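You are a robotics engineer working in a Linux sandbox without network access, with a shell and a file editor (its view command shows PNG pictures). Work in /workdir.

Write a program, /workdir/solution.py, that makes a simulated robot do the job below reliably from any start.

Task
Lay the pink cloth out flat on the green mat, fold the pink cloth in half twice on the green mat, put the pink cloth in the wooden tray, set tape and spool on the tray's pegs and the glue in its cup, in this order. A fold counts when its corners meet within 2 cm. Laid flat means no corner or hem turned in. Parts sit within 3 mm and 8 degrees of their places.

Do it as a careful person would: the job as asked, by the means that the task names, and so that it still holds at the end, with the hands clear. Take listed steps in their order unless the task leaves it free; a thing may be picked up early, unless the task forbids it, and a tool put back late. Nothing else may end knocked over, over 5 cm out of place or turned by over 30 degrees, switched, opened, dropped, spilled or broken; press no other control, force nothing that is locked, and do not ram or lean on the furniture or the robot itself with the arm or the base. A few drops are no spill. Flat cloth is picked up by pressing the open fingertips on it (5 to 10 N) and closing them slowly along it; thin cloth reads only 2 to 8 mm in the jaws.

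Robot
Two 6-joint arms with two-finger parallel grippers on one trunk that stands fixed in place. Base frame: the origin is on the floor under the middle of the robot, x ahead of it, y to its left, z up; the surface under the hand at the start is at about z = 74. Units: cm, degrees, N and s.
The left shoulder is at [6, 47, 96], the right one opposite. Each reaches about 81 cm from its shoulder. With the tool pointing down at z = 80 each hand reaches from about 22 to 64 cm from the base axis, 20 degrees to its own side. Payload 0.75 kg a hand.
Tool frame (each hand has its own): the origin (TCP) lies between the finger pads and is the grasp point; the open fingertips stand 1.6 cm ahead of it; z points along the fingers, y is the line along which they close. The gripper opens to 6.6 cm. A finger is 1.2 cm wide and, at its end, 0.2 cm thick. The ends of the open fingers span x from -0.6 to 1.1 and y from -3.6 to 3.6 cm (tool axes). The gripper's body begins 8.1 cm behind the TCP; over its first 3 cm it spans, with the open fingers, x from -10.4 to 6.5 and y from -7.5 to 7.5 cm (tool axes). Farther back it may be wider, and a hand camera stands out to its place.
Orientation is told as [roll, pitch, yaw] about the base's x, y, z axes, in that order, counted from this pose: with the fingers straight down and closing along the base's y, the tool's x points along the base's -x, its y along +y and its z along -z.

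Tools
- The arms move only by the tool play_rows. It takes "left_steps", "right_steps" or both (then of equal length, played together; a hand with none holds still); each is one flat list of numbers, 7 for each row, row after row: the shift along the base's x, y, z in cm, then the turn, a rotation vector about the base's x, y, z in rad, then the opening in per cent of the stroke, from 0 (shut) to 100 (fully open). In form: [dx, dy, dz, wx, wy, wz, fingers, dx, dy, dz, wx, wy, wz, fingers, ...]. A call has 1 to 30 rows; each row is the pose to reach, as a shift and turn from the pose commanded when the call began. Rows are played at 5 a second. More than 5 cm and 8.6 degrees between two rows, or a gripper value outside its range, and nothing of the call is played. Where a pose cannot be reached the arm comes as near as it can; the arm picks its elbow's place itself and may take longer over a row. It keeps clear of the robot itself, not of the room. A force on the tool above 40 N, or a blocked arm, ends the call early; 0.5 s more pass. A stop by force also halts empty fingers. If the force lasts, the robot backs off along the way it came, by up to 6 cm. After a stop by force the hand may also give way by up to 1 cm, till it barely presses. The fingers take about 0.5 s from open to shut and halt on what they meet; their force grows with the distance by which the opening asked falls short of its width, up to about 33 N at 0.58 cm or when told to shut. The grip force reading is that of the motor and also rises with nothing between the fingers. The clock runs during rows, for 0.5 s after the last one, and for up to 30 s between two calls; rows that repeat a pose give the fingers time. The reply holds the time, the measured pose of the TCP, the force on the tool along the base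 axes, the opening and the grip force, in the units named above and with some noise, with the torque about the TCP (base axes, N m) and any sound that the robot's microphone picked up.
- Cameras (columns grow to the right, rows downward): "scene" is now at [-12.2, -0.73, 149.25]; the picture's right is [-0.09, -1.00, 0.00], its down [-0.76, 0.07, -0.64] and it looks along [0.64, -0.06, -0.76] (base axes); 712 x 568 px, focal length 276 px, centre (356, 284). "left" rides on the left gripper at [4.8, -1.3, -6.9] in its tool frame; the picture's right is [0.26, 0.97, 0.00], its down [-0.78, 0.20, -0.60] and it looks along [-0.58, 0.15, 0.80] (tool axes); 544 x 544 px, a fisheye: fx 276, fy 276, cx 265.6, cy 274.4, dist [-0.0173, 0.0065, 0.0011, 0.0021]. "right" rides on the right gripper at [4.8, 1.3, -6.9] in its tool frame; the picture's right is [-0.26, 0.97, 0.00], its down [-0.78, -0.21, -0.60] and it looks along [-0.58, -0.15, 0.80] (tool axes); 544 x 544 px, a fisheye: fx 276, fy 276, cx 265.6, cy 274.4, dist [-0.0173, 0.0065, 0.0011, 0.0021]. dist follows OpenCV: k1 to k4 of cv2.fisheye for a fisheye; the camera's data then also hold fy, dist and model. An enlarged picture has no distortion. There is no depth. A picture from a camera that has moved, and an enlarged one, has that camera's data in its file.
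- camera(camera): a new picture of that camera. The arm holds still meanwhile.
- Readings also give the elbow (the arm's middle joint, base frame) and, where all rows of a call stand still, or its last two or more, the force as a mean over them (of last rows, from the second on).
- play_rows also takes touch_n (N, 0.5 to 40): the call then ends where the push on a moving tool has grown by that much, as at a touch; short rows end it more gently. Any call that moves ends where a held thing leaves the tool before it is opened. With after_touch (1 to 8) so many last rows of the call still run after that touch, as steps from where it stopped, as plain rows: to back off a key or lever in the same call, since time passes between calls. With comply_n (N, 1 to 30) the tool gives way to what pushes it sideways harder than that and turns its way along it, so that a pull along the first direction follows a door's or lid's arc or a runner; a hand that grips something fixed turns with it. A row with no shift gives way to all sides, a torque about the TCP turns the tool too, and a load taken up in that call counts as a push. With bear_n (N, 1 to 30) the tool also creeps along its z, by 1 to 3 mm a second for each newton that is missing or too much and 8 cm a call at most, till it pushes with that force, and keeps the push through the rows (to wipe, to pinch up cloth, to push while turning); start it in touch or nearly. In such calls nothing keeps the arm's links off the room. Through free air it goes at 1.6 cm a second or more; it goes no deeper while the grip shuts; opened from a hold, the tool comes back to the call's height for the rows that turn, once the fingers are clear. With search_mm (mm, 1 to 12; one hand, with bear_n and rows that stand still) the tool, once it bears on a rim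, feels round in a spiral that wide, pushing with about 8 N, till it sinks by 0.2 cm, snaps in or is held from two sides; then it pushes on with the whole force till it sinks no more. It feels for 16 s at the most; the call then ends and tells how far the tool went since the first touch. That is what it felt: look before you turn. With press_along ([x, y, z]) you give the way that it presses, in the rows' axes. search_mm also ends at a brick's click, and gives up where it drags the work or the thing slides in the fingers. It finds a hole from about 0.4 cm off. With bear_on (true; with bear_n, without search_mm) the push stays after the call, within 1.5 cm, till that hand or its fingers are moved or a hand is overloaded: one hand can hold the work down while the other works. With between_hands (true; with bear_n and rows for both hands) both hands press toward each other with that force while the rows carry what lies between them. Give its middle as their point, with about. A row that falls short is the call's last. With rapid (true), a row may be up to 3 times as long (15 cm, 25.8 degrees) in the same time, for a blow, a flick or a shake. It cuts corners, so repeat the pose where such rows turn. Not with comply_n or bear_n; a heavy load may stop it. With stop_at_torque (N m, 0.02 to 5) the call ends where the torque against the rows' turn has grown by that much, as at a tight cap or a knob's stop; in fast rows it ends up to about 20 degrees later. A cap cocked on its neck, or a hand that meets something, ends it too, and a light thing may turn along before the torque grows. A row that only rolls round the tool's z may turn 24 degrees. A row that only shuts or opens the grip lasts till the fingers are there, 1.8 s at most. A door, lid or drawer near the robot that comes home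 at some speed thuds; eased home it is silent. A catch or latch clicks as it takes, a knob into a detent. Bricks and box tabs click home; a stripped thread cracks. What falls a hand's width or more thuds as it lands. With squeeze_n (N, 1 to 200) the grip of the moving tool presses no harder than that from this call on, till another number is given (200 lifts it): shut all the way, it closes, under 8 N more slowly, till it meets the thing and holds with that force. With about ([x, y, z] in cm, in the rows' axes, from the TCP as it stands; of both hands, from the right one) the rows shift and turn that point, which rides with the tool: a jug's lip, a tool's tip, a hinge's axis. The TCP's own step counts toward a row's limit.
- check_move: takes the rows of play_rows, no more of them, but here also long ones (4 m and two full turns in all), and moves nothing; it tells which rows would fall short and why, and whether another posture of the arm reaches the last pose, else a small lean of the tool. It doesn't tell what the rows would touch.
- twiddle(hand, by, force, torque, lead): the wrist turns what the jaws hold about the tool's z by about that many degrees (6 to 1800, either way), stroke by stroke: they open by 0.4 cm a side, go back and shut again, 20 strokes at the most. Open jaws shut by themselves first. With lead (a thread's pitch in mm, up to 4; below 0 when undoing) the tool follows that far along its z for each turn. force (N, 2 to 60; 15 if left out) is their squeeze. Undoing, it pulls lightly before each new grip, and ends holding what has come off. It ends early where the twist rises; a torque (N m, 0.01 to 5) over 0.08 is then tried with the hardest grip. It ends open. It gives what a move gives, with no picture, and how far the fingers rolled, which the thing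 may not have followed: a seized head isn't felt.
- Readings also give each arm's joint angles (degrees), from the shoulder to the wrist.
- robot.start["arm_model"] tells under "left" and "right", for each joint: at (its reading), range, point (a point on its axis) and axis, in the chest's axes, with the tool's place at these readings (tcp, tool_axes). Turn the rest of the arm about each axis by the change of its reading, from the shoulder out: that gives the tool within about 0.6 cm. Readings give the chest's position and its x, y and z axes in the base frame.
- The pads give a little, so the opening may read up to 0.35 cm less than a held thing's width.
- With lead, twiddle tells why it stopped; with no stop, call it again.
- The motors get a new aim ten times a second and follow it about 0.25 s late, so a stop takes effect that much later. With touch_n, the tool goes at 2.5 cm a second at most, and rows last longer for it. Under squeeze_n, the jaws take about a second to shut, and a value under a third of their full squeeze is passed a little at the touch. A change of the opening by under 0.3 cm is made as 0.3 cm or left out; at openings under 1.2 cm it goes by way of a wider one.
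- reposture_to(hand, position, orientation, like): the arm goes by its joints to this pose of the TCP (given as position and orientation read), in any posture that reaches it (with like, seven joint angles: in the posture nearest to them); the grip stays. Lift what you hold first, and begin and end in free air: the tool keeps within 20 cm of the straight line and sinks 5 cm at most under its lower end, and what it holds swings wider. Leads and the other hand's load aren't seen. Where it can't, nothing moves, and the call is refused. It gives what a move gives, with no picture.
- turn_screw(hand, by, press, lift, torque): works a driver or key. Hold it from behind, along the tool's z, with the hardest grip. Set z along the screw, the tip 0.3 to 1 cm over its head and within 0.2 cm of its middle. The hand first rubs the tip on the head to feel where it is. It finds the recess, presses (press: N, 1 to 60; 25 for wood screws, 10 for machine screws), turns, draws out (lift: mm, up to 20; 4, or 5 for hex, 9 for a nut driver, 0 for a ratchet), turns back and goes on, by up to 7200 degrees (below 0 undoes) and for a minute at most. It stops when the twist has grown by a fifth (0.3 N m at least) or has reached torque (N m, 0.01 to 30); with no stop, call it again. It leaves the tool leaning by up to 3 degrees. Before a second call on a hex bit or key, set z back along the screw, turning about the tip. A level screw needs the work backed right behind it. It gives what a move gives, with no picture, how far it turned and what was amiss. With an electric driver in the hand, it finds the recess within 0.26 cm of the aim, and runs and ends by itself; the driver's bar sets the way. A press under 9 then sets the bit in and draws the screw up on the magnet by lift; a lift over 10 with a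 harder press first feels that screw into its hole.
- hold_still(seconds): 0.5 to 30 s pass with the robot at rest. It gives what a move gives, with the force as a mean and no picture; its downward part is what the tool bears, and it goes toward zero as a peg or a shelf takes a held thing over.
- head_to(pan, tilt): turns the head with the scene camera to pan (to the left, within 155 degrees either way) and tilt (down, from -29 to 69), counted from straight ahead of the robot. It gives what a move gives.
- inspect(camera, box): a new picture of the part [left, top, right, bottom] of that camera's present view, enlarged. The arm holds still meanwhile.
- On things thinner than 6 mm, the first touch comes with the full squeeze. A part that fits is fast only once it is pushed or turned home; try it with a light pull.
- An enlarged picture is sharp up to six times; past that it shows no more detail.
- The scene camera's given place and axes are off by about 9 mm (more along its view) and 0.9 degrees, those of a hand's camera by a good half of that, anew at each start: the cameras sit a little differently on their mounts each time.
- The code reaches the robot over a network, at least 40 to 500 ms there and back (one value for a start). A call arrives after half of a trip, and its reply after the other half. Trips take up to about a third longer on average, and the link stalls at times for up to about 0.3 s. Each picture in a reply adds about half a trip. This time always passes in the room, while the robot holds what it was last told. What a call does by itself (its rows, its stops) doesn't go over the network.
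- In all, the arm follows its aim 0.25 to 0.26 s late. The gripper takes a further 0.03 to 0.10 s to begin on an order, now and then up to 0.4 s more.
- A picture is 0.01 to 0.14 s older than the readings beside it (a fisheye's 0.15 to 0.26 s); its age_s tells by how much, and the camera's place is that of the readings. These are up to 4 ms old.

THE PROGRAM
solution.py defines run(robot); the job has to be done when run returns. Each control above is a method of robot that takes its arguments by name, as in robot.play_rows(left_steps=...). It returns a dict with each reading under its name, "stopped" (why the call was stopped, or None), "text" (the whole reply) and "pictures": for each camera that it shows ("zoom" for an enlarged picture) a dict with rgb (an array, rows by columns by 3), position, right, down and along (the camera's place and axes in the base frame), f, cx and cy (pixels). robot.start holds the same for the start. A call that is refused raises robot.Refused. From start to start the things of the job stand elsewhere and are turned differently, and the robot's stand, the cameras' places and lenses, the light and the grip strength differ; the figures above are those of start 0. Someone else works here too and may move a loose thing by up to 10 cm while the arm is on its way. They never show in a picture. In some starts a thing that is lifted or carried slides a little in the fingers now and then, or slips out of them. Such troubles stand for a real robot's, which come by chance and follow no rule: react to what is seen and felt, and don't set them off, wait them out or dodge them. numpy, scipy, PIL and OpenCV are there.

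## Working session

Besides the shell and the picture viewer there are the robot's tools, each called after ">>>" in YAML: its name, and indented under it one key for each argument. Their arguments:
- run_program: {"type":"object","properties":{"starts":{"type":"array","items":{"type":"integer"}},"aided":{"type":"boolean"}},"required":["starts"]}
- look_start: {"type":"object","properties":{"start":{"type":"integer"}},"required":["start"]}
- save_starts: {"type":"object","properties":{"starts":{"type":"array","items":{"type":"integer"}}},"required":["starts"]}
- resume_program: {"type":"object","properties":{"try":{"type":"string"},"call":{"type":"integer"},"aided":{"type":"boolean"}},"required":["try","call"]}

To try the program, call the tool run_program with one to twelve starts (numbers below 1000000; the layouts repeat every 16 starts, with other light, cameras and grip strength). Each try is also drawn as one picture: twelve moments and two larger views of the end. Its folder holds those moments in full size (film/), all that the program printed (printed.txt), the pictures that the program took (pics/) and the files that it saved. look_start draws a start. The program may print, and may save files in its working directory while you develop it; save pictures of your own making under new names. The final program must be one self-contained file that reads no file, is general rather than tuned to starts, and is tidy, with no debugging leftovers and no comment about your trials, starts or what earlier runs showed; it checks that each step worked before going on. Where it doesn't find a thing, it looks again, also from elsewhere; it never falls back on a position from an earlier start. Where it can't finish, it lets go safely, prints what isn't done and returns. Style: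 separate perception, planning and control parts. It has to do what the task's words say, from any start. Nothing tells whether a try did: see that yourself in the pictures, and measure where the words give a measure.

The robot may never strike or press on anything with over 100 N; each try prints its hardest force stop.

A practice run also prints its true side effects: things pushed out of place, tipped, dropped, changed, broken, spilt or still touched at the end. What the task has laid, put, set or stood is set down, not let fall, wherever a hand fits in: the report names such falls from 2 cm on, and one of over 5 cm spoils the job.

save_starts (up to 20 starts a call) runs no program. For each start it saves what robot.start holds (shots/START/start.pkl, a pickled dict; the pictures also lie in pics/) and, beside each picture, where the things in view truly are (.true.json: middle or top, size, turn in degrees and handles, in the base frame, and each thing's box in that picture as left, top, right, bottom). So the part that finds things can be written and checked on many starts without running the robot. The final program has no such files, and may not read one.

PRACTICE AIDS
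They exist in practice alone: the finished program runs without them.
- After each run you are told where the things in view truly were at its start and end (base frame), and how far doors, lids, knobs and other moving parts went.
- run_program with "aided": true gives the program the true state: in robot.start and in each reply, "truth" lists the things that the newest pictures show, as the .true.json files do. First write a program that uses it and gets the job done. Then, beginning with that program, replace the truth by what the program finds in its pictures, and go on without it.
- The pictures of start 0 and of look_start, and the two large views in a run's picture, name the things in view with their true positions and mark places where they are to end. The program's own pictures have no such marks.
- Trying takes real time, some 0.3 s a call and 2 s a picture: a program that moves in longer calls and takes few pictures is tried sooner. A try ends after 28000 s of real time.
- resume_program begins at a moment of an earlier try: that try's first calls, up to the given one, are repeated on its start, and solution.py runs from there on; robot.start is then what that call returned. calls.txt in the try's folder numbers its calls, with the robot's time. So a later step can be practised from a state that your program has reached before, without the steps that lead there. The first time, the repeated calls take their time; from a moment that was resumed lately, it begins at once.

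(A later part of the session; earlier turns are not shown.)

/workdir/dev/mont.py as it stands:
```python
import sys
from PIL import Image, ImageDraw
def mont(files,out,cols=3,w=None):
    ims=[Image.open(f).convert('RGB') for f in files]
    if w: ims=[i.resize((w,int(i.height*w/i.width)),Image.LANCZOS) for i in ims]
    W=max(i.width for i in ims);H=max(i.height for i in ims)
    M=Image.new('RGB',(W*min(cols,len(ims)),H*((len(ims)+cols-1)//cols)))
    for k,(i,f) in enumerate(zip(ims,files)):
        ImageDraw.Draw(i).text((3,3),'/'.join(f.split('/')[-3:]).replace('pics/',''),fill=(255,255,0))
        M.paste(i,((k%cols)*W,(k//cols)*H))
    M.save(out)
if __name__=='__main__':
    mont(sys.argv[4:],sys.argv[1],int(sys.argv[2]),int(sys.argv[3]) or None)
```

```bash
cd /workdir; cat src/20_cloth_vision.py; cat dev/build.sh; cat dev/harness.py 2>/dev/null | head -150; ls dev
```

```text
# ======================================================================== perception: cloth

CLOTH_Z = MAT_Z + 0.3


class Corner(NamedTuple):
    xy: np.ndarray
    inward: np.ndarray
    angle: float
    cut: float = 0.0             # how far beyond the outline it lies, where its tip is turned under


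def cloth_mask(rgb):
    return cv2.morphologyEx(colour_mask(rgb, (156, 3), 45, 70), cv2.MORPH_OPEN, disc(3))


def wrinkle_map(top):
    """From 0 where the cloth's shade is even to 1 at wrinkles and at the edges of layers; NaN off the cloth."""
    inside = cv2.erode(cloth_mask(top.rgb), disc(7)).astype(np.float32)
    shade = np.log(top.rgb[..., 1:].mean(2, dtype=np.float32) + 10.0)
    shade = cv2.GaussianBlur(shade * inside, (0, 0), 2.0) / np.maximum(cv2.GaussianBlur(inside, (0, 0), 2.0), 1e-3)
    return np.where(inside > 0, np.clip((np.hypot(*np.gradient(shade, top.cell)) - 0.05) / 0.12, 0.0, 1.0), np.nan)


class Outline:
    """The cloth's silhouette on the table, as evenly spaced points, counter-clockwise."""
    PITCH = 0.2

    def __init__(self, points, top):
        self.top, self.wrinkles = top, None
        if cv2.contourArea(points.astype(np.float32), oriented=True) < 0:
            points = points[::-1]
        loop = np.vstack([points, points[:1]])
        run = np.r_[0.0, np.cumsum(np.linalg.norm(np.diff(loop, axis=0), axis=1))]
        steps = np.arange(0.0, run[-1], self.PITCH)
        self.points = np.c_[np.interp(steps, run, loop[:, 0]), np.interp(steps, run, loop[:, 1])]
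        self.area = cv2.contourArea(self.points.astype(np.float32))
        self.middle = cv2.minAreaRect(self.points.astype(np.float32))[0] * np.ones(2)

    def depth(self, xy):
        """How far inside the outline a point lies; below zero outside."""
        return cv2.pointPolygonTest(self.points.astype(np.float32), (float(xy[0]), float(xy[1])), True)

    def roughness(self, points, margin):
        """The share of wrinkled cloth between these points and within a margin round them."""
        if self.wrinkles is None:
            self.wrinkles = wrinkle_map(self.top)
        ring = np.array([margin * toward(angle) for angle in range(0, 360, 45)])
        hull = cv2.convexHull(self.top.to_pixels(np.vstack([point + ring for point in points])).astype(np.int32))
        values = self.wrinkles[cv2.fillConvexPoly(np.zeros(self.wrinkles.shape, np.uint8), hull, 1) > 0]
        return float(np.nanmean(values)) if np.isfinite(values).any() else 1.0

    def legs(self, length):
        k = int(length / self.PITCH)
        return np.roll(self.points, -k, 0) - self.points, np.roll(self.points, k, 0) - self.points

    def angles(self, length):
        ahead, behind = self.legs(length)
        return np.degrees(np.arctan2(cross2(ahead, behind), (ahead * behind).sum(1))) % 360.0

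    def corner_at(self, index):
        ahead = self.legs(3.5)[0][index]
        angle = self.angles(3.5)[index]
        return Corner(self.points[index], toward(bearing(ahead) + angle / 2), angle)

    def corners(self, widest=135.0):
        angles = (self.angles(1.2) + self.angles(2.6)) / 2
        least = np.min([np.roll(angles, k) for k in range(-10, 11)], 0)
        return [self.corner_at(i) for i in np.nonzero((angles == least) & (angles < widest))[0]]

    def blunt_corners(self):
        """Corners whose tip is missing; each is put where its two long edges would meet."""
        polygon = cv2.approxPolyDP(cv2.convexHull(self.points.astype(np.float32)), 0.8, True)[:, 0].astype(float)
        edges = [(a, b) for a, b in zip(polygon, np.roll(polygon, -1, 0)) if norm(b - a) > 11.0]
        corners = []
        for (before, end), (start, after) in zip(edges, edges[1:] + edges[:1]):
            ahead, behind = unit(after - start), unit(before - end)
            xy = crossing((start, ahead), (end, behind), end)
            if 1.0 < -self.depth(xy) < 5.5 and cross2(ahead, behind) > 0.85:
                corners.append(Corner(xy, unit(ahead + behind), math.degrees(math.acos(ahead @ behind)), -self.depth(xy)))
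        return corners

    def farthest(self, score):
        """The corner at the point with the highest score."""
        return self.corner_at(int(np.argmax(score(self.points))))

    def overhang(self, xy, back, outward):
        """How far a held corner stands out from the fingertips at this point, backward and outward; None if unseen."""
        behind, beside = ((self.points - xy) @ np.array([back, outward]).T).T
        hem = (behind > 0.0) & (behind < 7.0) & (np.abs(beside + 0.2) < 0.7)
        corner = (behind > 0.0) & (behind < 7.0) & (np.abs(beside) < 4.5)
        return np.array([behind[hem].max(), beside[corner].max()]) if hem.any() else None

    def is_packet(self):
        """Whether it has about the area and the size of the cloth folded twice."""
        radius = cv2.minEnclosingCircle(self.points.astype(np.float32))[1]
        return 0.18 < self.area / CLOTH ** 2 < 0.29 and radius < 0.4 * CLOTH

    def holds(self, other, margin):
        """Whether nearly all of another outline lies within this one, but for a margin."""
        return np.mean([self.depth(point) < -margin for point in other.points[::5]]) < 0.15


def find_cloth(view, centre, half, z=CLOTH_Z):
    top = TopView(view, centre, half, z)
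    contour = largest_contour(cloth_mask(top.rgb))
    if contour is None or cv2.contourArea(contour) * top.cell ** 2 < 40.0:
        return None
    return Outline(top.to_base(cv2.approxPolyDP(contour, 1.0, True)[:, 0]), top)


class Hem(NamedTuple):
    """Two corners that look like the ends of one hem; the cloth lies to the left of the way between them."""
    first: Corner
    second: Corner
    doubt: float


def find_hems(outline):
    hems = []
    for first, second in itertools.permutations(outline.corners() + outline.blunt_corners(), 2):
        chord = second.xy - first.xy
        outside = cross2(outline.points - first.xy, unit(chord)).max()
        slants = (wrap(bearing(first.inward) - bearing(chord) - 45.0),
                  wrap(bearing(second.inward) - bearing(chord) - 135.0))
        inside = -outline.depth(first.xy + chord / 2)
        if CLOTH - 11.0 < norm(chord) < CLOTH + 2.5 and max(outside, inside) < 4.5 and max(np.abs(slants)) < 45.0:
            doubt = (abs(norm(chord) - CLOTH) + outside + max(inside, 0.0) + sum(np.abs(slants)) / 15.0
                     + sum(abs(corner.angle - 90.0) / 15.0 + 0.8 * corner.cut for corner in (first, second)))
            hems.append(Hem(first, second, doubt))
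    return sorted(hems, key=lambda hem: hem.doubt)


def hem_line(hem):
    """A point on a hem near its start, and the hem's direction; the corners themselves may be curled."""
    n = len(hem)
    if n < 40:
        return None
    return np.median(hem[12:min(45, n // 2)], 0), unit(hem[-n // 4:-n // 10].mean(0) - hem[n // 10:n // 4].mean(0))


def crossing(first, second, default):
    if first is None or second is None or abs(cross2(first[1], second[1])) < 0.5:
        return default
    return first[0] + first[1] * cross2(second[0] - first[0], second[1]) / cross2(first[1], second[1])


class Sheet:
    """An outline taken as a rectangle: its corners are far left, near left, near right and far right."""
    DIAGONALS = np.array([[1, 1], [-1, 1], [-1, -1], [1, -1]])

    def __init__(self, outline, frame):
        self.outline = outline
        local = frame.to_local(outline.points)
        ends = np.array([np.argmax(local @ way) for way in self.DIAGONALS])
        hems = np.split(np.roll(outline.points, -ends[0], 0), (ends[1:] - ends[0]) % len(local))
        self.corners = np.array([crossing(hem_line(hems[k - 1][::-1]), hem_line(hems[k]), outline.points[ends[k]])
                                 for k in range(4)])
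        chords = np.roll(self.corners, -1, 0) - self.corners
        self.middles = self.corners + chords / 2                  # left, near, right, far
        self.inwards = np.array([toward(bearing(chord) + 90.0) for chord in chords])
        self.sides = np.linalg.norm(chords, axis=1)
        self.diagonals = np.linalg.norm(self.corners[:2] - self.corners[2:], axis=1)
        self.chamfers = np.array([-outline.depth(corner) for corner in self.corners])
        self.dents = np.array([((hem[15:-15] - middle) @ inward).max(initial=0.0)
                               for hem, middle, inward in zip(hems, self.middles, self.inwards)])
        self.extent = np.abs(local).max()
        self.cover = outline.area / CLOTH ** 2

    def flaw_as_open(self):
        """The worst departure from an open, flat cloth; up to 1 is good."""
        return max((1.0 - self.cover) / 0.05, (CLOTH - self.sides.min()) / 1.3, self.dents.max() / 1.3,
                   (CLOTH * math.sqrt(2) - self.diagonals.min()) / 1.8, self.chamfers.max() / 1.4)

    def flaw_as_folded(self, folds):
        """The worst departure from a cloth folded this often; a layer that misses its mate makes a side longer."""
        long = (self.sides > self.sides.mean()) & (folds == 1)
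        excess = self.sides - np.where(long, CLOTH + 0.1, CLOTH / 2 - 0.4)
        return max(excess.max() / 1.0, -excess.min() / 1.8, abs(self.diagonals[0] - self.diagonals[1]) / 2.5,
                   self.dents.max() / 1.5, self.chamfers.max() / 1.8, abs(self.cover * 2 ** folds - 1.0) / 0.09)


# ======================================================================== perception: cloth, from a hand

def near_cloth_mask(rgb):
    """The cloth in a hand camera's picture, where it may be washed out to white and tints the dark fingers."""
    red, green, blue = cv2.split(cv2.GaussianBlur(rgb.astype(np.float32), (0, 0), 1.0))
    pink = (red - green > 12.0) & (blue - green > -0.2 * (red - green)) & (red > 60.0)
    bright = np.percentile(red[pink], 75) if pink.any() else 255.0
    mask = (pink & (red > 0.58 * bright)) | ((red > 200.0) & (blue > 210.0) & (green < blue + 8.0))
    return cv2.morphologyEx(mask.astype(np.uint8), cv2.MORPH_OPEN, disc(5))


class Patch:
    """A piece of a plane in a hand camera's picture, to be scanned forward; two-part ways are level."""
    CELL = 0.05

    def __init__(self, view, origin, forward, rows, sideways, columns):
        self.rows, self.columns = np.arange(*rows, self.CELL), np.arange(*columns, self.CELL)
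        points = origin + self.rows[:, None, None] * np.r_[forward, 0.0][:3] + self.columns[:, None] * np.r_[sideways, 0.0][:3]
        self.light = view.sample(cv2.GaussianBlur(view.rgb, (0, 0), 1.0).max(2), points)
        self.cloth = view.sample(near_cloth_mask(view.rgb), points) > 0

    def first(self, mask):
        """For each column, how far forward the mask begins."""
        return self.rows[np.where(mask.any(0), mask.argmax(0), -1)]


def find_mouth(view, edge, inward):
    """The point of the cloth's edge, near this one, that stands off the floor the most, as told by its shadow."""
    along = toward(bearing(inward) + 90.0)
    patch = Patch(view, edge, inward, (-1.0, 3.0), along, (-3.1, 3.1))
    if patch.cloth.mean() > 0.95:
        return edge[:2] - inward
    depths = patch.first(patch.cloth)
    dark = patch.light < 0.55 * np.percentile(patch.light[~patch.cloth], 70)
    shade = (dark & (np.abs(depths - patch.rows[:, None] - 0.5) < 0.5)).sum(0) * patch.CELL
    shade = np.convolve(shade, np.ones(25) / 25, "same") * np.exp(-(patch.columns / 3.5) ** 2)
    aside = np.clip(patch.columns[shade.argmax()], -2.5, 2.5) if shade.max() > 0.1 else 0.0
    return edge[:2] + aside * along + min(np.percentile(depths[np.abs(patch.columns - aside) < 2.0], 20), 2.2) * inward


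class Bite(NamedTuple):
    """How the cloth lies on the lower finger: how far it covers that, and how far it goes on to the corner."""
    cover: float
    tail: float


def find_bite(view, tip, R, nook):
    face = Patch(view, tip, -R[:, 2], (0.1, 4.0), R[:, 0], (-0.3, 0.3))
    beside = Patch(view, tip + 0.2 * UP, -nook.along, (0.5, 9.0), nook.inward, (0.0, 1.0))
    return Bite(float(np.median(face.first(~face.cloth))), float(np.percentile(beside.first(~beside.cloth), 70)))


def find_corner(view, expected, ahead, outward):
    """Where a corner of the lying cloth is, whose edges face these ways; an edge that is not seen is as expected."""
    corner = np.array(expected)
    for way, other, stretch in ((ahead, outward, (1.5, 5.0)), (outward, ahead, (1.0, 3.0))):
        patch = Patch(view, at(expected, CLOTH_Z), -way, (-3.5, 3.5), -other, stretch)
        short = np.median(patch.first(patch.cloth))
        corner -= short * way * (abs(short) < 3.0)
    return corner
#!/bin/bash
cd /workdir; cat src/*.py dev/$1.py dev/harness.py > solution.py; python3 -m py_compile solution.py; python3 -m pyflakes solution.py 2>/dev/null | head


# ======================================================================== dev harness
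import time as _time, pickle as _pickle, traceback as _tb, os as _os, glob as _glob
np.set_printoptions(precision=1, suppress=True, linewidth=250)
_log = open("log.txt", "a")
_T0 = _time.time()
_S = {"t": 0.0, "n": 0, "call": 0, "pic": 0}
_print = print
_START = _os.getcwd().split("start")[-1]
def print(*a):
    _log.write("[%d %.0fs] " % (_S["call"], _S["t"]) + " ".join("%.2f" % x if isinstance(x, float) else str(x) for x in a) + "\n"); _log.flush()
class _Robot:
    def __init__(s, r): s._r = r; s.start = r.start; s.Refused = r.Refused
    def __getattr__(s, n):
        f = getattr(s._r, n)
        def g(**k):
            r = f(**k); _S["call"] += 1; _S["t"] = r.get("t", _S["t"])
            if r.get("stopped"): print("   STOP", r["stopped"])
            if n == "play_rows":
                x = [l for l in r["text"].split("\n") if not l.startswith(("left", "right", "chest", "head", "t:", "stop"))]
                if x: print("   TEXT", x)
            if r.get("pictures"):
                _S["truth"] = r.get("truth") or []
            return r
        return g
def _truth(name):
    x = [t for t in _S.get("truth", []) if t["name"] == name]
    return x[-1] if x else None
def _save(name, rgb):
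    _S["n"] += 1; n = "d%03d_%s.jpg" % (_S["n"], name); cv2.imwrite(n, np.ascontiguousarray(rgb[..., ::-1]), [1, 88]); return n
def _wrap(owner, name, after=None, before=None):
    if not (name in owner if isinstance(owner, dict) else hasattr(owner, name)): return
    f = owner[name] if isinstance(owner, dict) else getattr(owner, name)
    def g(*a, **k):
        if before: before(*a, **k)
        r = f(*a, **k)
        if after: after(r, *a, **k)
        return r
    if isinstance(owner, dict): owner[name] = g
    else: setattr(owner, name, g)
def _dump(rig, path="state.pkl"):
    _pickle.dump(dict(arms={s: a.__dict__ for s, a in rig.arms.items()}, mat=tuple(rig.mat), scene=rig.scene.__dict__, shift=_S.get("shift", 0), empty=getattr(rig, "empty", None), tray=rig.tray and tuple(rig.tray), standing={p.name: f for p, f in rig.standing.items()}), open(path, "wb"))
def _restore(robot, run):
    d = _pickle.load(open("/workdir/runs/%s_start%s/state.pkl" % (run, _START), "rb"))
    rig = Rig.__new__(Rig); rig.robot = robot; rig.reply = robot.hold_still(seconds=0.5); rig.arms = {}
    for s in SIDES:
        rig.arms[s] = Arm.__new__(Arm); rig.arms[s].__dict__.update(d["arms"][s])
    rig.mat = Frame(*d["mat"]); rig.scene = View.__new__(View); rig.scene.__dict__.update(d["scene"]); _S["shift"] = d["shift"]
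    rig.tray = Frame(*d["tray"]) if d.get("tray") else Frame(rig.mat.to_base([7.0, -37.0]), rig.mat.yaw); rig.standing = {p: d["standing"][p.name] for p in PARTS if p.name in d.get("standing", {})}
    rig.empty = d.get("empty") or {s: 0.0 for s in SIDES}
    rig.lag = {s: np.zeros(6) for s in SIDES}; rig.opening = {s: rig.width(s) if rig.width(s) > 1.0 else 0.0 for s in SIDES}; rig.aim = {}
    for s in SIDES:
        rig.opening[s] = min(rig.opening[s], STROKE); p, R = rig.pose(s); rig.aim[s] = Place(p, bearing(R[:, 1]) - 90.0)
    _S["rig"] = rig
    return rig
def _draw(o, view, centre, half):
    if half in (36.0, 30.0): return
    top = TopView(view, o.middle if o else centre, 27 if not o or o.area > 400 else 16, MAT_Z + .3, .12 if not o or o.area > 400 else .071)
    im = top.rgb.copy()
    if o:
        for c in o.corners():
            cv2.line(im, *[tuple(top.to_pixels(p).round().astype(int).tolist()) for p in (c.xy, c.xy + 1.5 * c.inward)], (0, 0, 255), 1)
    t = _truth("pink cloth")
    if t:
        for i, c in enumerate(t["own_corners"]):
            u = top.to_pixels(np.array(c[:2]) + _S.get("shift", 0)).round().astype(int).tolist(); cv2.circle(im, u, 4, (255, 255, 0), 1); cv2.putText(im, str(i), (u[0] + 5, u[1]), 0, .4, (255, 255, 0))
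    name = _save("scene", im); _S["im"] = (top, im, name)
    print("  look", name, o and "cover %.2f" % (o.area / CLOTH ** 2), t and t["own_corners"], t and t["lies_open"])
_wrap(globals(), "find_cloth", lambda o, view, centre, half, *a, **k: _draw(o, view, centre, half))
def _mark(w, outline, places, opening, *a, **k):
    top, im, name = _S["im"]
    for p in places.values():
        for k in (1, -1): cv2.circle(im, top.to_pixels(p.p[:2] + k * toward(p.heading + 90.0) * opening / 2).round().astype(int).tolist(), 3, (0, 255, 255), -1)
    cv2.imwrite(name, np.ascontiguousarray(im[..., ::-1]))
_wrap(ClothHands, "hover", None, _mark)
def _cal_after(r, rig):
    t = _truth("green mat"); _S["rig"] = rig
    if t: _S["shift"] = rig.mat.origin - t["top"][:2]
    print("calibrated", rig.mat, _S.get("shift"), [len(a.sightings) for a in rig.arms.values()], getattr(rig, "empty", None)); _dump(rig)
_wrap(Rig, "calibrate", _cal_after)
if _os.path.exists("/workdir/dev/hooks.py"): exec(open("/workdir/dev/hooks.py").read())
_run = run
def run(robot):
    try: _run(_Robot(robot))
    except Exception: print(_tb.format_exc()); _print("EXC", _tb.format_exc()[-200:])
    if "rig" in _S: _dump(_S["rig"])
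    print("real time %.0f" % (_time.time() - _T0))
a1.py
a2.py
a3.py
a4.py
a5.py
a6.py
arch.py
b1.py
bites.py
brief.py
build.sh
cam.py
covers.py
e1.py
e2.py
e3.py
e4.py
f1.py
grid.py
h1.py
harness.py
hooks.py
last.sh
lib0.py
load.py
m1.py
m2.py
m3.py
m4.py
m5.py
m6.py
m7.py
mock.py
mont.py
mouths.py
moved.py
p1.py
p2.py
queue
r1.py
r10.py
r11.py
r12.py
r13.py
r14.py
r2.py
r3.py
r4.py
r5.py
r6.py
r7.py
r8.py
r9.py
slides.py
src_118
src_119
src_141
src_142
t1.py
t2.py
t3.py
t4.py
t5.py
t6.py
t7.py
t8.py
t9.py
```

```bash
cd /workdir; cat dev/r14.py; cat dev/f1.py; cat dev/hooks.py; cat dev/last.sh
```

```text
_ZOOM = True
_HANDPICS = True
def run(robot):
    q = open("/workdir/dev/queue").read().strip().split("\n"); open("/workdir/dev/queue", "w").write("\n".join(q[1:]))
    src, cmd = q[0].split(" ", 1)
    rig = _restore(robot, src); print(q[0], _time.strftime("%H:%M:%S"))
    exec(cmd, globals(), dict(rig=rig, F=Folder(rig), S=Stower(rig)))
    print(_time.strftime("%H:%M:%S"))

def G(**k): globals().update(k)

def order(w):
    sh = Sheet(w.look(), w.rig.mat); c = _tc()[:, :2]
    if sh.cover > 0.6: _S["order"] = [int(np.argmin(np.linalg.norm(c - p, axis=1))) for p in sh.corners]
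    else:
        m = [re.search(r"\[\[.*\]\]", l).group(0) for l in last_flat()]
        c = np.array(eval(m[-1]))[:, :2]; c = c - c.mean(0)
        _S["order"] = [int(np.argmax(c @ w)) for w in Sheet.DIAGONALS]

import re
def last_flat(run="145"):
    L = open("/workdir/runs/%s_start%s/log.txt" % (run, _START)).read().split("\n")
    k = [i for i, l in enumerate(L) if "flat? True" in l][0]
    return [l for l in L[:k] if " look " in l][-1:]

def fold2(F): order(F); F.attempt(F.fold_again, 1); F.checked(2)
def stow(S):
    order(S); S.turn_packet(Sheet(S.look(), S.rig.mat)); S.rig.survey(); p = Sheet(S.look(), S.rig.mat); p.flaw_as_folded(2)
    S.take_packet(p); S.draw_into(S.rig.tray); S.put_down(); S.is_stowed(3.0)

def arch(F, width=2.4, force=6.0, inset=2.4, berth=5.5, tilt=33.0, wait=0, again=0):
    rig = F.rig; order(F); sheet = Sheet(F.look(), rig.mat)
    grips = [plan_bite(rig.room(side), sheet.outline, near_nook(sheet, side)) for side in SIDES]
    grips = [grip._replace(stand=standing_on(grip.nook.point(berth, inset), bearing(grip.nook.inward), tilt)) for grip in grips]
    F.hover(sheet.outline, {grip.side: grip.stand for grip in grips}, PINCH_WIDTH)
    rig.follow({grip.side: [grip.stand.moved(0.5 * UP)] for grip in grips}, speed=1.2, settle=1)
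    rig.gather(SIDES, force, width); _held(rig, "arched", True)
    if width < 2.0: rig.fingers(SIDES, 2.6)
    strokes = {}
    for grip in grips:
        edge = grip.nook.point((rig.tips(grip.side)[:2] - grip.nook.xy) @ grip.nook.along, 0.3)
        strokes[grip.side] = Stroke(grip.blade, edge, grip.nook.inward, rig.level_at(edge))
    rig.follow({side: [rig.place(side).moved(4.0 * UP), stroke.place(-3.0, 5.0, 0.0)._replace(roll=stroke.blade.roll / 5)] for side, stroke in strokes.items()}, speed=1.5)
    rig.follow({side: [stroke.place(depth, height, BLADE_WIDTH) for depth, height in ((-3.5, 2.5), (-2.0, 0.8))] for side, stroke in strokes.items()}, opening=BLADE_WIDTH, speed=2.0, settle=2)
    _held(rig, "mouth")
    _save("mouth", View(rig.robot.camera(camera="left")["pictures"]["left"]).rgb[20:470, 170:395])

def snap(rig, text):
    v = rig.table_view(rig.tray.to_base([0.0, 16.0]), (15.0, 30.0), 6.0); c = _tc()
    d = np.linalg.norm(c[:, None] - c, axis=2).max()
    print("  SNAP", text, _save(text, v.rgb), "gap %.1f" % d, (c - np.median(c, 0)).round(1).tolist(), rig.width("right"), rig.tips("right"))

def draw(S, roll, high=7.0, gap=2.0, out=((-9.25, 2.8), (-10.75, 6.3), (-10.75, 13.0)), low=1.3, y0=-7.25, heading=0.0):
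    rig, side, tray = S.rig, "right", S.rig.tray
    def place(x, y, z): return Place(at(tray.to_base([x, y]), z), tray.yaw + heading, 0.0, roll)
    high = MAT_Z + high
    snap(rig, "taken")
    rig.go(side, rig.place(side).at_height(high), place(1.0, 25.0, high), speed=2.0); snap(rig, "up")
    rig.go(side, place(1.0, 13.0, high), place(1.0, -0.25, TRAY_Z + 4.8), speed=2.0); snap(rig, "over")
    rig.go(side, place(1.0, y0, TRAY_Z + low), speed=1.5, settle=1); snap(rig, "low")
    rig.fingers([side], gap); snap(rig, "open")
    rig.go(side, *[place(1.0, y, TRAY_Z + z) for y, z in out], speed=1.0)
    S.put_down(); snap(rig, "done")

def exp_scoop(S, roll=30.0, **k):
    p = Sheet(S.look(), S.rig.mat); snap(S.rig, "start")
    S.scoop(p.outline, p.edge_middle(2), p.inwards[2], roll, 2.9); draw(S, roll, **k)

def exp_arch(S, width=2.4, roll=30.0, **k):
    rig = S.rig; p = Sheet(S.look(), rig.mat); snap(rig, "start")
    nook = Nook(p.corners[2], unit(p.corners[3] - p.corners[2]), p.inwards[2]); half = p.sides[2] / 2
    grip = plan_bite(rig.room("right"), p.outline, nook, half, half); print(_g(grip))
    S.take(p.outline, [grip], width); draw(S, roll, **k)

def exp_cross(S, inset=1.6, **k):
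    rig = S.rig; p = Sheet(S.look(), rig.mat); snap(rig, "start")
    stand = plan_touch(rig.arms["right"], p.edge_middle(2) + inset * p.inwards[2], bearing(p.inwards[2]) - 90.0); print(stand)
    S.take(p.outline, [Grip("right", stand)]); draw(S, 0.0, **k)

def exp_open(S, berth=5.5, width=2.4, pinch=False, inset=None, roll=30.0, **k):
    rig = S.rig; p = Sheet(S.look(), rig.mat); snap(rig, "start")
    nook = Nook(p.corners[1], unit(p.corners[2] - p.corners[1]), p.inwards[1])
    if inset: G(ARCH_INSET=inset)
    grip = plan_pinch(rig.room("right"), p.outline, nook, berth) if pinch else plan_bite(rig.room("right"), p.outline, nook, berth, berth, True); print(_g(grip))
    S.take(p.outline, [grip], width); snap(rig, "took")
    mid, start = p.corners.mean(0), rig.place("right"); b = bearing(start.p[:2] - mid) % 360.0
    turning = 90.0 - bearing(p.inwards[1])
    rig.go("right", start.at_height(MAT_Z + 4.0), *[Place(at(mid + (7.0 + 3 * u) * toward(b + u * (265.0 - b)), MAT_Z + 5.0), start.heading + u * turning, 0.0, start.roll) for u in (0.25, 0.5, 0.75, 1.0)], speed=1.5)
    draw(S, 0.0 if pinch else math.copysign(roll, start.roll), heading=round((start.heading + turning) / 90.0) * 90.0, **k)

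def exp_corner(S, depth=2.8, high=5.0, far=False):
    rig, side = S.rig, "right"; rig.survey(); p = Sheet(S.look(), rig.mat); snap(rig, "start"); tray = rig.tray
    mid = p.corners.mean(0); way = bearing(mid - p.corners[2])
    S.take(p.outline, [Grip(side, plan_touch(rig.arms[side], p.corners[2] + depth * toward(way), way))]); snap(rig, "took")
    def place(x, y, z, h): return Place(at(tray.to_base([x, y]), MAT_Z + z), tray.yaw + h)
    arc = [Place(at(mid - r * toward(way + a), MAT_Z + high), way + a * 0.8) for a, r in ((15, 11.0), (35, 13.0), (55, 16.0))]
    rig.go(side, *arc, speed=1.5); snap(rig, "arc")
    if far:
        rig.go(side, place(-3, 12, high, 95), place(-4, -2, high, 92), speed=1.5); snap(rig, "over")
        rig.go(side, place(-2, -5.5, high, 100), place(4, -6.5, high - 1, 125), place(6.8, -6.8, 1.8, 135), speed=1.2, settle=1)
    else:
        rig.go(side, place(6, 14, high, 105), place(7, -2, high, 95), speed=1.5); snap(rig, "over")
        rig.go(side, place(4, -5.5, high, 81), place(-4, -6.5, high - 1, 55), place(-6.8, -6.8, 1.8, 45), speed=1.2, settle=1)
    snap(rig, "low"); rig.fingers([side], 4.5); rig.go(side, rig.place(side).moved(7.0 * UP), speed=1.5)
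    S.put_down(); snap(rig, "done"); S.is_stowed(3.0)

def exp_stretch(rig):
    pair = Pair(rig); mid = np.array([32.0, 0.0]); z = CLOTH + 1.0
    def show(text, pic=False):
        n = _save("hang", rig.scene_view([at(mid + [i, j], k) for i in (-5, 8) for j in (-25, 25) for k in (85, 114)]).rgb) if pic else ""
        print(text, n, "span %.1f" % norm(rig.tips("left") - rig.tips("right")), [rig.reply[s + "_wrist_force"] for s in SIDES], [rig.width(s) for s in SIDES])
    def to(span, **k):
        pair.span = span; p = pair.places(mid, z)
        return rig.follow({s: [p[s]] for s in SIDES}, may_stop=True, **k)
    show("start", True)
    for touch in (4.0, 6.0, 9.0):
        to(21.0, speed=2.0); show("slack")
        r = to(44.0, speed=0.5, touch_n=touch); show("touch %s" % touch, True)
        if not all(rig.holds(s) for s in SIDES): return
    top = norm(rig.tips("left") - rig.tips("right"))
    to(top - 7.0, speed=2.0); to(top - 6.0, speed=1.0, settle=2); show("slack")
    for k in range(8):
        rig.play({s: [[0, SIGN[s] * d, 0, 0, 0, 0, 0] for d in (0.25, 0.5, 0.5, 0.5)] for s in SIDES}); show("step %d" % k)
        if max(abs(rig.reply[s + "_wrist_force"][1]) for s in SIDES) > 16: break

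def exp_stretch2(rig):
    pair = Pair(rig); mid = np.array([32.0, 0.0]); z = CLOTH + 1.0
    def span(): return norm(rig.tips("left") - rig.tips("right"))
    def show(text, pic=False):
        n = _save("hang", rig.scene_view([at(mid + [i, j], k) for i in (-5, 8) for j in (-25, 25) for k in (85, 114)]).rgb) if pic else ""
        print(text, n, "span %.1f" % span(), [rig.reply[s + "_wrist_force"] for s in SIDES], [rig.width(s) for s in SIDES])
    def to(span, **k):
        pair.span = span; p = pair.places(mid, z)
        return rig.follow({s: [p[s]] for s in SIDES}, may_stop=True, **k)
    for touch in (5.0, 8.0):
        to(20.0, speed=2.0); to(21.5, speed=0.4); show("slack")
        r = to(40.0, speed=0.5, touch_n=touch); show("touch %s" % touch, True)
        if not all(rig.holds(s) for s in SIDES): return
    to(20.0, speed=2.0); to(21.5, speed=0.4); show("slack")
    for k in range(12):
        rig.play({s: [[0, SIGN[s] * d, 0, 0, 0, 0, 0] for d in (0.3, 0.6, 0.6)] for s in SIDES}); show("step %d" % k)
        if max(abs(rig.reply[s + "_wrist_force"][1]) for s in SIDES) > 24: break
    show("end", True)

def pic(rig, side, name):
    keep = _S.get("truth"); n = _save(name + "_" + side[0], View(rig.robot.camera(camera=side)["pictures"][side]).rgb[130:470, 110:450]); _S["truth"] = keep; return n

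def nip(F, sheet, side, deep=3.0, out=1.4, tail=2.0, force=5.0, roll=3.0, anchor=1.0, steps=7):
    rig = F.rig; nook = near_nook(sheet, side)
    p = nook.point(tail, 0.0); p = p - sheet.outline.depth(p) * nook.inward
    w, heading = deep + out, bearing(nook.along)
    stand = Place(at(p + (deep - w / 2) * nook.inward, MAT_Z), heading, 0.0, -SIGN[side] * roll)
    F.hover(sheet.outline, {side: stand}, w)
    rig.follow({side: [stand.moved(0.6 * UP)]}, speed=1.2, settle=1)
    rig.fingers([side], *[w] * 10, bear_n=force, press_along=DOWNWARD)
    print("  nip stand", side, pic(rig, side, "stand"), rig.tips(side) - stand.p)
    rows = [[*(anchor * nook.inward * (w - c) / 2), 0, 0, 0, 0, c] for c in np.linspace(w, 0.0, steps)[1:]]
    rig.play({side: rows[:steps // 2]}, bear_n=force, press_along=DOWNWARD); pic(rig, side, "half")
    rest = np.array(rows[steps // 2:] + rows[-1:] * 2); rest[:, :2] -= rows[steps // 2 - 1][:2]
    rig.opening[side] = 0.0
    if rig.play({side: rest}, bear_n=force, press_along=DOWNWARD): rig.shut(side)
    print("  nipped", side, pic(rig, side, "nipped"), rig.tips(side) - stand.p, rig.width(side))
    xy = rig.tips(side)[:2]
    rig.go(side, rig.place(side).moved(1.0 * UP), sideways_place(side, at(xy, MAT_Z + 1.3), heading, 0.0), speed=1.0, may_stop=True)
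    print("  leant", side, pic(rig, side, "leant"), rig.width(side))

def exp_nip(F, sides=("right", "left"), fold=True, **k):
    order(F); sheet = Sheet(F.look(), F.rig.mat)
    for side in sides: nip(F, sheet, side, **k)
    F.overhangs(sheet)
    if fold and all(F.rig.holds(s) for s in SIDES):
        deep = k.get("deep", 3.0)
        F.check_layers(near_nook(sheet, "left"), 2.0)
        F.turn_over(sheet, [np.array([k.get("tail", 2.0), deep / 1.2])] * 2, 0.8, (0.6, 0.0)); F.checked(2)

def nip2(F, outline, side, nook, berth, deep, out=1.3, force=5.0, roll=3.0, swing=0.0):
    rig = F.rig
    p = nook.point(berth, 0.0); p = p - outline.depth(p) * nook.inward
    w, heading = deep + out, bearing(nook.along) + swing
    stand = plan_touch(rig.arms[side], p + (deep - w / 2) * nook.inward, heading)
    stand = stand._replace(roll=roll * np.sign(cross2(nook.along, nook.inward))); print("  stand", stand)
    rig.follow({side: rig.way_up(side, MAT_Z + 9.0) + [stand.moved(9.0 * UP), stand.moved(3.0 * UP)]}, opening=w)
    rig.follow({side: [stand.moved(0.6 * UP)]}, speed=1.2, settle=1)
    rows = [[0, 0, 0, 0, 0, 0, w]] * 9 + [[*(nook.inward * (w - c) / 2), 0, 0, 0, 0, c] for c in np.linspace(w, 0.0, 6)[1:]]
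    rig.opening[side] = 0.0
    if rig.play({side: rows + rows[-1:] * 2}, bear_n=force, press_along=DOWNWARD): rig.shut(side)
    print("  nipped", side, pic(rig, side, "nipped"), rig.tips(side) - stand.p, rig.width(side))
    return p

def exp_help(F, berth=10.0, h=5.0, entry=5.5, deep=3.0, pull=1.0, rdeep=2.0, fold=True, rtail=1.6, lean=40.0):
    rig = F.rig; order(F); sheet = Sheet(F.look(), rig.mat); nook = near_nook(sheet, "left")
    grip = plan_bite(rig.room("left"), sheet.outline, nook)
    p = nip2(F, sheet.outline, "right", nook, berth, deep)
    top = Place(at(p + (deep - pull) * nook.inward, MAT_Z + h), bearing(nook.along), 0.0, lean)
    rig.go("right", rig.place("right").moved(1.2 * UP), top, speed=1.0, settle=1)
    _held(rig, "lifted", True)
    stroke = Stroke(grip.blade, nook.point(entry, 0.3), nook.inward, MAT_Z)
    rig.go("left", stroke.place(-6.0, 8.0, BLADE_WIDTH), opening=BLADE_WIDTH)
    F.glide({"left": stroke}, ((-3.5, 2.5), (-2.0, 0.7)), speed=2.0, settle=2); pic(rig, "left", "mouth")
    F.glide({"left": stroke}, ((-1.2, 0.25), (BITE - 0.3, 0.25)), speed=0.8, settle=1)
    print("  shut", F.shut_at_corner(grip, stroke), rig.width("left"))
    _held(rig, "bitten", True)
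    rig.go("right", top.at_height(MAT_Z + 2.0), speed=1.5); rig.fingers(["right"], 2.5); rig.go("right", top.moved([0, -3.0, 3.0]), speed=1.5)
    _held(rig, "freed", True)
    if not fold: return
    now = Sheet(F.look(), rig.mat); rn = near_nook(now, "right")
    nip2(F, now.outline, "right", rn, rtail, rdeep)
    xy = rig.tips("right")[:2]
    rig.go("right", rig.place("right").moved(1.0 * UP), sideways_place("right", at(xy, MAT_Z + 1.3), bearing(rn.along), 0.0), speed=1.0, may_stop=True)
    o = F.overhangs(sheet); o[1] = np.array([rtail, rdeep / 1.2])
    F.check_layers(nook, o[0][0])
    F.turn_over(sheet, o, 0.9, (0.6, 0.0)); F.checked(2)

def shove(F, sheet, side, base=5.4, push=2.2, out=0.8, inset=1.8, force=5.0, tilt=0.0, roll=2.0):
    rig = F.rig; nook = near_nook(sheet, side)
    hem = nook.point(0.0, inset); hem = hem - sheet.outline.depth(hem + 0.5 * nook.along) * nook.along + 0.5 * nook.along
    w, heading = base + out, bearing(nook.inward)
    stand = standing_on(hem + (base - w / 2) * nook.along, heading, tilt)._replace(roll=roll * SIGN[side])
    rig.follow({side: rig.way_up(side, MAT_Z + 9.0) + [stand.moved(9.0 * UP), stand.moved(3.0 * UP)]}, opening=w)
    rig.follow({side: [stand.moved(0.6 * UP)]}, speed=1.2, settle=1)
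    end = base - push
    rows = [[0, 0, 0, 0, 0, 0, w]] * 9 + [[*(nook.along * (w - c) / 2), 0, 0, 0, 0, c] for c in np.linspace(w, end, 5)[1:]]
    rig.opening[side] = end
    rig.play({side: rows + rows[-1:] * 2}, bear_n=force, press_along=DOWNWARD)
    print("  shoved", side, pic(rig, side, "shoved"), rig.tips(side) - stand.p, rig.width(side))
    grip = plan_bite(rig.room(side), sheet.outline, nook)
    stroke = Stroke(grip.blade, nook.point((rig.tips(side)[:2] - nook.xy) @ nook.along, 0.3), nook.inward, MAT_Z)
    rig.go(side, rig.place(side).moved(4.0 * UP), stroke.place(-3.0, 5.0, 0.0)._replace(roll=stroke.blade.roll / 5), speed=1.5)
    F.glide({side: stroke}, ((-3.5, 2.5), (-2.0, 0.7)), speed=2.0, settle=2); pic(rig, side, "mouth")
    return grip, stroke

def exp_shove(F, fold=False, **k):
    rig = F.rig; order(F); sheet = Sheet(F.look(), rig.mat)
    made = {side: shove(F, sheet, side, **k) for side in SIDES}
    strokes = {side: m[1] for side, m in made.items()}
    F.slide_in(strokes)
    for side, (grip, stroke) in made.items():
        F.see_bite(grip)
_LIMIT = 760
_ZOOM = True
_VARY = dict(AIM_LOOSE=(True, False))
def run(robot):
    rig = Rig(robot)
    rig.calibrate()
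    try:
        while True:
            fold_and_stow(rig, [1, 2, 3, 4])
            print("CLOTH DONE")
            if _S["t"] > _LIMIT - 200: break
            S = Stower(rig); S.fetch(S.look())
    except (SystemError, Spoilt, Trouble) as t:
        print("gave up cloth", repr(t))
np.set_printoptions(precision=2, suppress=True, linewidth=250)
def _tc():
    t = _truth("pink cloth"); return t and np.array(t["own_corners"]) + at(_S.get("shift", np.zeros(2)), -74.3)
def _g(g): return (g.side, "B%+d/%d" % (g.blade.roll, g.blade.heading) if g.blade else "P", g.stand.p[:2], round(g.stand.heading), round(g.stand.tilt), round(float(g.cost), 1))
_wrap(ClothHands, "take", lambda r, w, o, grips, *a, **k: print("  take", [_g(g) for g in grips], "->", r, [w.rig.width(s) for s in SIDES]))
def _stretched(r, p, middle, height, most):
    x = ""
    if isinstance(p, LeaningPair):
        x = _save("hang", cv2.resize(p.rig.scene_view([at(middle + [i, j], k) for i in (-5, 8) for j in (-22, 22) for k in (80, 114)]).rgb, None, fx=.6, fy=.6, interpolation=cv2.INTER_AREA)); c = _tc()
        if c is not None: x += " corner-tips " + str([(lambda d: d[np.linalg.norm(d, axis=1).argmin()].round(1).tolist())(c - p.rig.tips(s) + [0, 0, 74.3]) for s in SIDES])
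    print("   stretched %.1f -> %.1f" % (_S["span"], p.span), x, [p.rig.width(s) for s in SIDES])
_wrap(Pair, "stretch", _stretched, lambda p, *a: _S.update(span=p.span))
def _stage(w, *a, _n=""):
    if _S["t"] > globals().get("_LIMIT", 1e9) and _n in ("find_diagonal", "lay_from_end"): raise SystemError("time")
    print("STAGE", _n, [w.rig.width(s) for s in SIDES])
for _c, _ns in ((Spreader, "find_diagonal trail find_end lay_from_end"), (Folder, "fold_once turn_strip take_crease_end turn_over"), (Stower, "take_packet draw_in fetch"), (Setter, "run")):
    for _n in _ns.split(): _wrap(_c, _n, None, lambda w, *a, _n=_n: _stage(w, _n=_n))
_wrap(globals(), "open_ends", lambda r, o, *a: print("   hems", [(round(wrap(bearing(h.second.xy - h.first.xy) - 90.0)), round(float(h.doubt), 1)) for h in find_hems(o)[:4]]))
def _shape(s): return "cover %.3f sides %s diag %s dents %s cham %s ext %.1f mid %s" % (s.cover, s.sides, s.diagonals, s.dents, s.chamfers, s.extent, s.corners.mean(0))
def _flat_after(r, w, s):
    c = _tc(); x = ""
    if c is not None:
        i = [int(np.argmin(np.linalg.norm(c[:, :2] - p, axis=1))) for p in s.corners]; c = c[i]; _S["order"] = i
        x = "TRUE open %s sides %s z %s err %s" % (_truth("pink cloth")["lies_open"], np.linalg.norm(c - np.roll(c, -1, 0), axis=1).round(1), c[:, 2].round(1), (s.corners - c[:, :2]).round(1).tolist())
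    if s.cover > 0.6: print("  flat?", r, "flaw %.2f" % s.flaw_as_open(), _shape(s), x)
_wrap(Spreader, "is_flat", _flat_after)
def _fold_after(r, s, folds):
    c = _tc(); x = ""
    if c is not None:
        c = c[_S.get("order", [0, 1, 2, 3])]; d = np.linalg.norm(c[:, None] - c, axis=2)
        x = "TRUE gap %.1f" % (np.sort(d, 1)[:, 1].max() if folds == 1 else d.max()) + " far-near L %s R %s" % ((c[0] - c[1]).round(1), (c[3] - c[2]).round(1)) + (" L-R %s" % ((c[0] + c[1] - c[2] - c[3]) / 2).round(1) if folds == 2 else "")
    print("  folded?", folds, "flaw %.2f rough %.2f" % (r, s.outline.roughness(s.corners + 2.5 * np.array([unit(s.corners.mean(0) - c) for c in s.corners]), 0.1)), _shape(s), x)
_wrap(Sheet, "flaw_as_folded", _fold_after)
def _zoom(w, *a):
    if not globals().get("_ZOOM"): return
    o = find_cloth(w.rig.table_view(np.array([47.0, -12.0]), (25.0, 45.0)), np.array([47.0, -12.0]), 36.0)
    if o: _save("zoom", w.rig.table_view(o.middle, np.ptp(o.points, axis=0) / 2 + 2.0, 1.0).rgb)
for _c, _n in ((Folder, "turn_over"),): _wrap(_c, _n, lambda r, w, *a: _zoom(w))
def _stowed(r, w, *a):
    c = _tc(); print("STOWED", r, c is not None and "gap %.1f" % np.linalg.norm(c[:, None] - c, axis=2).max(), c is not None and (c[_S.get("order", [0, 1, 2, 3])] - c.mean(0)).round(1).tolist())
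    if r: _save("stowed", w.rig.table_view(w.rig.tray.origin, 15.0, 1.0).rgb)
_wrap(Stower, "is_stowed", _stowed)
_PN = {'tape': 'narrow green tape roll', 'spool': 'copper wire spool', 'glue': 'small white glue bottle'}
def _show_part(view, part, foot, axis, text):
    t = _truth(_PN[part.name]); im = view.rgb.copy(); lean = Rotation.align_vectors([axis], [UP])[0].as_matrix()
    for u in view.pixels(foot + rings_seen(part, part.rims, (view.p - foot) @ lean, 24)[0] @ lean.T): cv2.circle(im, u.round().astype(int).tolist(), 1, (255, 0, 255), -1)
    if _S.get("tray"):
        for u in view.pixels(np.array([at(_S["tray"].to_base(p), TRAY_Z) for p in [(TRAY_NEAR, y) for y in range(-12, 13)] + [(x, y) for x in range(-21, -12) for y in (-12.5, 12.5)]])): cv2.circle(im, u.round().astype(int).tolist(), 1, (0, 255, 255), -1)
    print("   fit", part.name, _save(part.name, im), text, "axis", np.degrees(axis[:2]), "local", _S.get("tray") and _S["tray"].to_local(foot) - part.seat, "z %.2f" % foot[2], "truth", t and (t["centre"], t["tilt"]))
_wrap(globals(), "fit_part", lambda r, view, part, foot, axes, spread: view.lens is not None and spread is not UPRIGHT and _show_part(view, part, r[0], r[1], "moved %s share %.2f" % (r[0] - foot, r[2])))
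_wrap(globals(), "refit_part", lambda r, view, part, e: _show_part(view, part, e if r is None else r, UP, "refit %s" % (None if r is None else r - e)))
def _tray_after(r, view, tray):
    if r: _S["tray"] = r
    if view.lens is not None: print("   tray", r and (r.origin - tray.origin, round(r.yaw - tray.yaw, 2)))
_wrap(globals(), "fit_tray", _tray_after)
_wrap(Rig, "survey", lambda r, w: print("SURVEY", w.tray, [(p.name, w.tray.to_local(f) - p.seat, _truth(_PN[p.name]) and (_truth(_PN[p.name])["centre"], _truth(_PN[p.name])["tilt"])) for p, f in w.standing.items()]))
_wrap(Room, "grasp", lambda r, room, part, foot: print("  grasp", part.name, r, "clear %.2f" % room.hand_clearance(r, grasp_opening(part))))
_wrap(Setter, "pick", lambda r, w, *a: print("  picked", w.rig.width("right"), r))
_wrap(Setter, "insert", lambda r, w, *a: print("  inserted", r))
_wrap(Rig, "sink", lambda r, rig, side, *a, **k: print("     sink", r, rig.tips(side) - rig.aim[side].p, rig.reply[side + "_wrist_force"], rig.width(side)))
def _hand_pic(rig, sides, name):
    if not globals().get("_HANDPICS"): return ""
    keep = _S.get("truth")
    names = [_save(name + "_" + s[0], cv2.resize(View(rig.robot.camera(camera=s)["pictures"][s]).rgb[130:490, 90:450], (300, 300), interpolation=cv2.INTER_AREA)) for s in sides]
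    _S["truth"] = keep
    return names
def _st(rig, sides): return [(s[0], rig.tips(s), np.array(rig.reply[s + "_wrist_force"])) for s in sides]
import random as _random
_rnd = _random.Random(int(_START) + 1000)
def _vary(w, *a):
    if globals().get("_VARY"):
        g = globals(); g.update({k: _rnd.choice(v) for k, v in _VARY.items()})
_wrap(ClothHands, "look", None, _vary)
def _low(rig, side):
    p, R = rig.pose(side); return (p + R @ TIPS - R[:, 1] * np.sign(R[2, 1]) * rig.width(side) / 2 - 0.6 * abs(R[2, 0]) * UP) - [0, 0, MAT_Z]
def _crop(view, centre, marks, name, text="", size=260):
    im = view.rgb.copy(); cs, _ = cv2.findContours(near_cloth_mask(view.rgb), cv2.RETR_LIST, cv2.CHAIN_APPROX_NONE); cv2.drawContours(im, cs, -1, (255, 255, 0), 1)
    for p, col in marks: cv2.circle(im, view.pixels(p).round().astype(int).tolist(), 3, col, -1)
    u = view.pixels(centre); im = cv2.getRectSubPix(im, (size, size), (float(u[0]), float(u[1]))); cv2.putText(im, text, (2, size - 6), 0, .5, (0, 0, 255), 2)
    return _save(name, im)
_wrap(globals(), "find_mouth", lambda r, view, edge, inward: print("     mouth", _crop(view, edge, [(edge, (0, 0, 255)), (at(r, edge[2]), (0, 255, 255))], "mouth"), "aside %.1f depth %.1f" % ((r - edge[:2]) @ toward(bearing(inward) + 90.0), (r - edge[:2]) @ inward)))
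_wrap(globals(), "find_bite", lambda r, view, tip, R, nook: _S.update(bitepic=_crop(view, tip - at(nook.along, 0), [(tip, (0, 0, 255)), (tip - r.cover * R[:, 2], (0, 255, 255)), (tip + at(-r.tail * nook.along + .5 * nook.inward, .2), (0, 255, 0))], "bite", "c%.1f t%.1f" % r, 340)))
def _bite_after(r, w, grip):
    c = _tc(); tip = w.rig.lower_tip(grip.side) - [0, 0, 74.3]; x = ""
    if c is not None: d = c[np.linalg.norm(c - tip, axis=1).argmin()] - tip; x = "true tail %.1f out %.1f z %.1f" % (-d[:2] @ grip.nook.along, -d[:2] @ grip.nook.inward, d[2] + tip[2])
    print("     bite", grip.side, _S.get("bitepic"), "cover %.1f tail %.1f" % r, x, "tipz %.2f" % (tip[2] + .1), "want", grip.tail)
_wrap(ClothHands, "see_bite", _bite_after)
_wrap(ClothHands, "slide_in", lambda r, w, strokes: print("     slid", [(s[0], round(k.crossing_angle()), _low(w.rig, s) - at(k.point(BITE - 0.3), k.floor - MAT_Z)) for s, k in strokes.items()]), None)
_wrap(ClothHands, "slip_under", lambda r, w, g: globals().get("_VARY") and print("     vary", {k: globals()[k] for k in globals().get("_VARY", {})}))
def _corner_after(r, view, e, ahead, outward):
    c = _tc(); t = None if c is None else c[np.linalg.norm(c - at(r, 0), axis=1).argmin()]
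    print("   corner", _crop(view, at(e, CLOTH_Z), [(at(e, CLOTH_Z), (0, 0, 255)), (at(r, CLOTH_Z), (0, 255, 255))], "corner", "", 340), "moved", r - e, "err", t is not None and r - t[:2])
_wrap(globals(), "find_corner", _corner_after)
def _lying(rig, text):
    if not globals().get("_LYING"): return
    v = rig.table_view(np.array([58.0, -3.0]), (12.0, 23.0), 4.0); c = _tc()
    print("  LYING", text, _save(text, v.rgb), c is not None and c[np.argsort(-c[:, 1])].round(1).tolist())
_wrap(Rig, "untangle", None, lambda rig, side: print("UNTANGLE", side, rig.reply[side + "_joint angles"], rig.tips(side)))
_wrap(ClothHands, "scoop", lambda r, w, *a: print("  scooped", w.rig.width("right")))
def _clear_after(r, rig, paths, *a, **k):
    for s in paths:
        if not r and k.get("settle") and norm(rig.tips(s) - paths[s][-1].p) > 2.5: print("     SHORT", s, paths[s][-1].p, rig.tips(s), rig.reply[s + "_joint angles"])
    if "right" in paths and rig.tray is not None:
        room = rig.room("right"); room.posts = room.posts[:-2]
        c = min(room.hand_clearance(p, rig.opening["right"]) for p in paths["right"])
        if c < 0.3: print("     TIGHT %.1f" % c, [p.p for p in paths["right"]][-2:])
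_wrap(Rig, "follow", _clear_after)
def _held(rig, text, save=False):
    if "order" not in _S: return
    v = rig.table_view(np.array([46.0, -4.0]), (21.0, 22.0), 14.0)
    c = _tc()
    if c is None: return
    c = c[_S["order"]]; tips = [rig.tips(s) - [0, 0, 74.3] for s in SIDES]
    strip = norm(tips[0] - tips[1]) < 22
    rel = [c[0] - tips[0], c[1] - tips[0]] if strip else [c[1] - tips[0], c[2] - tips[1]]
    far = [c[3], c[2]] if strip else [c[0], c[3]]
    print("  HELD", text, _save(text, v.rgb) if save else "", "corner-tips", *[r.round(1) for r in rel], "tips", *[t.round(1) for t in tips], "far", *[f.round(1) for f in far], [rig.width(s) for s in SIDES])
_wrap(Folder, "overhangs", lambda r, w, *a: (print("  overhangs", r), _held(w.rig, "shut", True)))
_wrap(LeaningPair, "set_down", lambda r, p, goal, *steps: not steps and (print("   goal", goal, p.heading, p.span), _held(p.rig, "down")))
_wrap(Outline, "depth", lambda r, o, xy: __import__("sys")._getframe(2).f_code.co_name == "check_layers" and print("  layers depth", r))
def _count_takes(r, w, *a, **k):
    _S["takes"] = _S.get("takes", []) + [r]
    if len(_S["takes"]) == 3 and not any(_S["takes"]): raise SystemError("no take works")
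_wrap(ClothHands, "take", _count_takes)
#!/bin/bash
# usage: last.sh N [cols] [width] [pattern]  - logs of the last N runs and a montage of their pictures
cd /workdir; date +%H:%M; n=${1:-1}; rs=$(ls -d runs/* | tail -$n)
for r in $rs; do echo "== $r"; grep -v "   pull \[" $r/log.txt | cut -c1-${W:-250}; done
rm -f /tmp/m.png; f=""; for r in $rs; do f="$f $(ls $r/d*${4:-}*.jpg 2>/dev/null)"; done
python3 dev/mont.py /tmp/m.png ${2:-4} ${3:-400} $f
```

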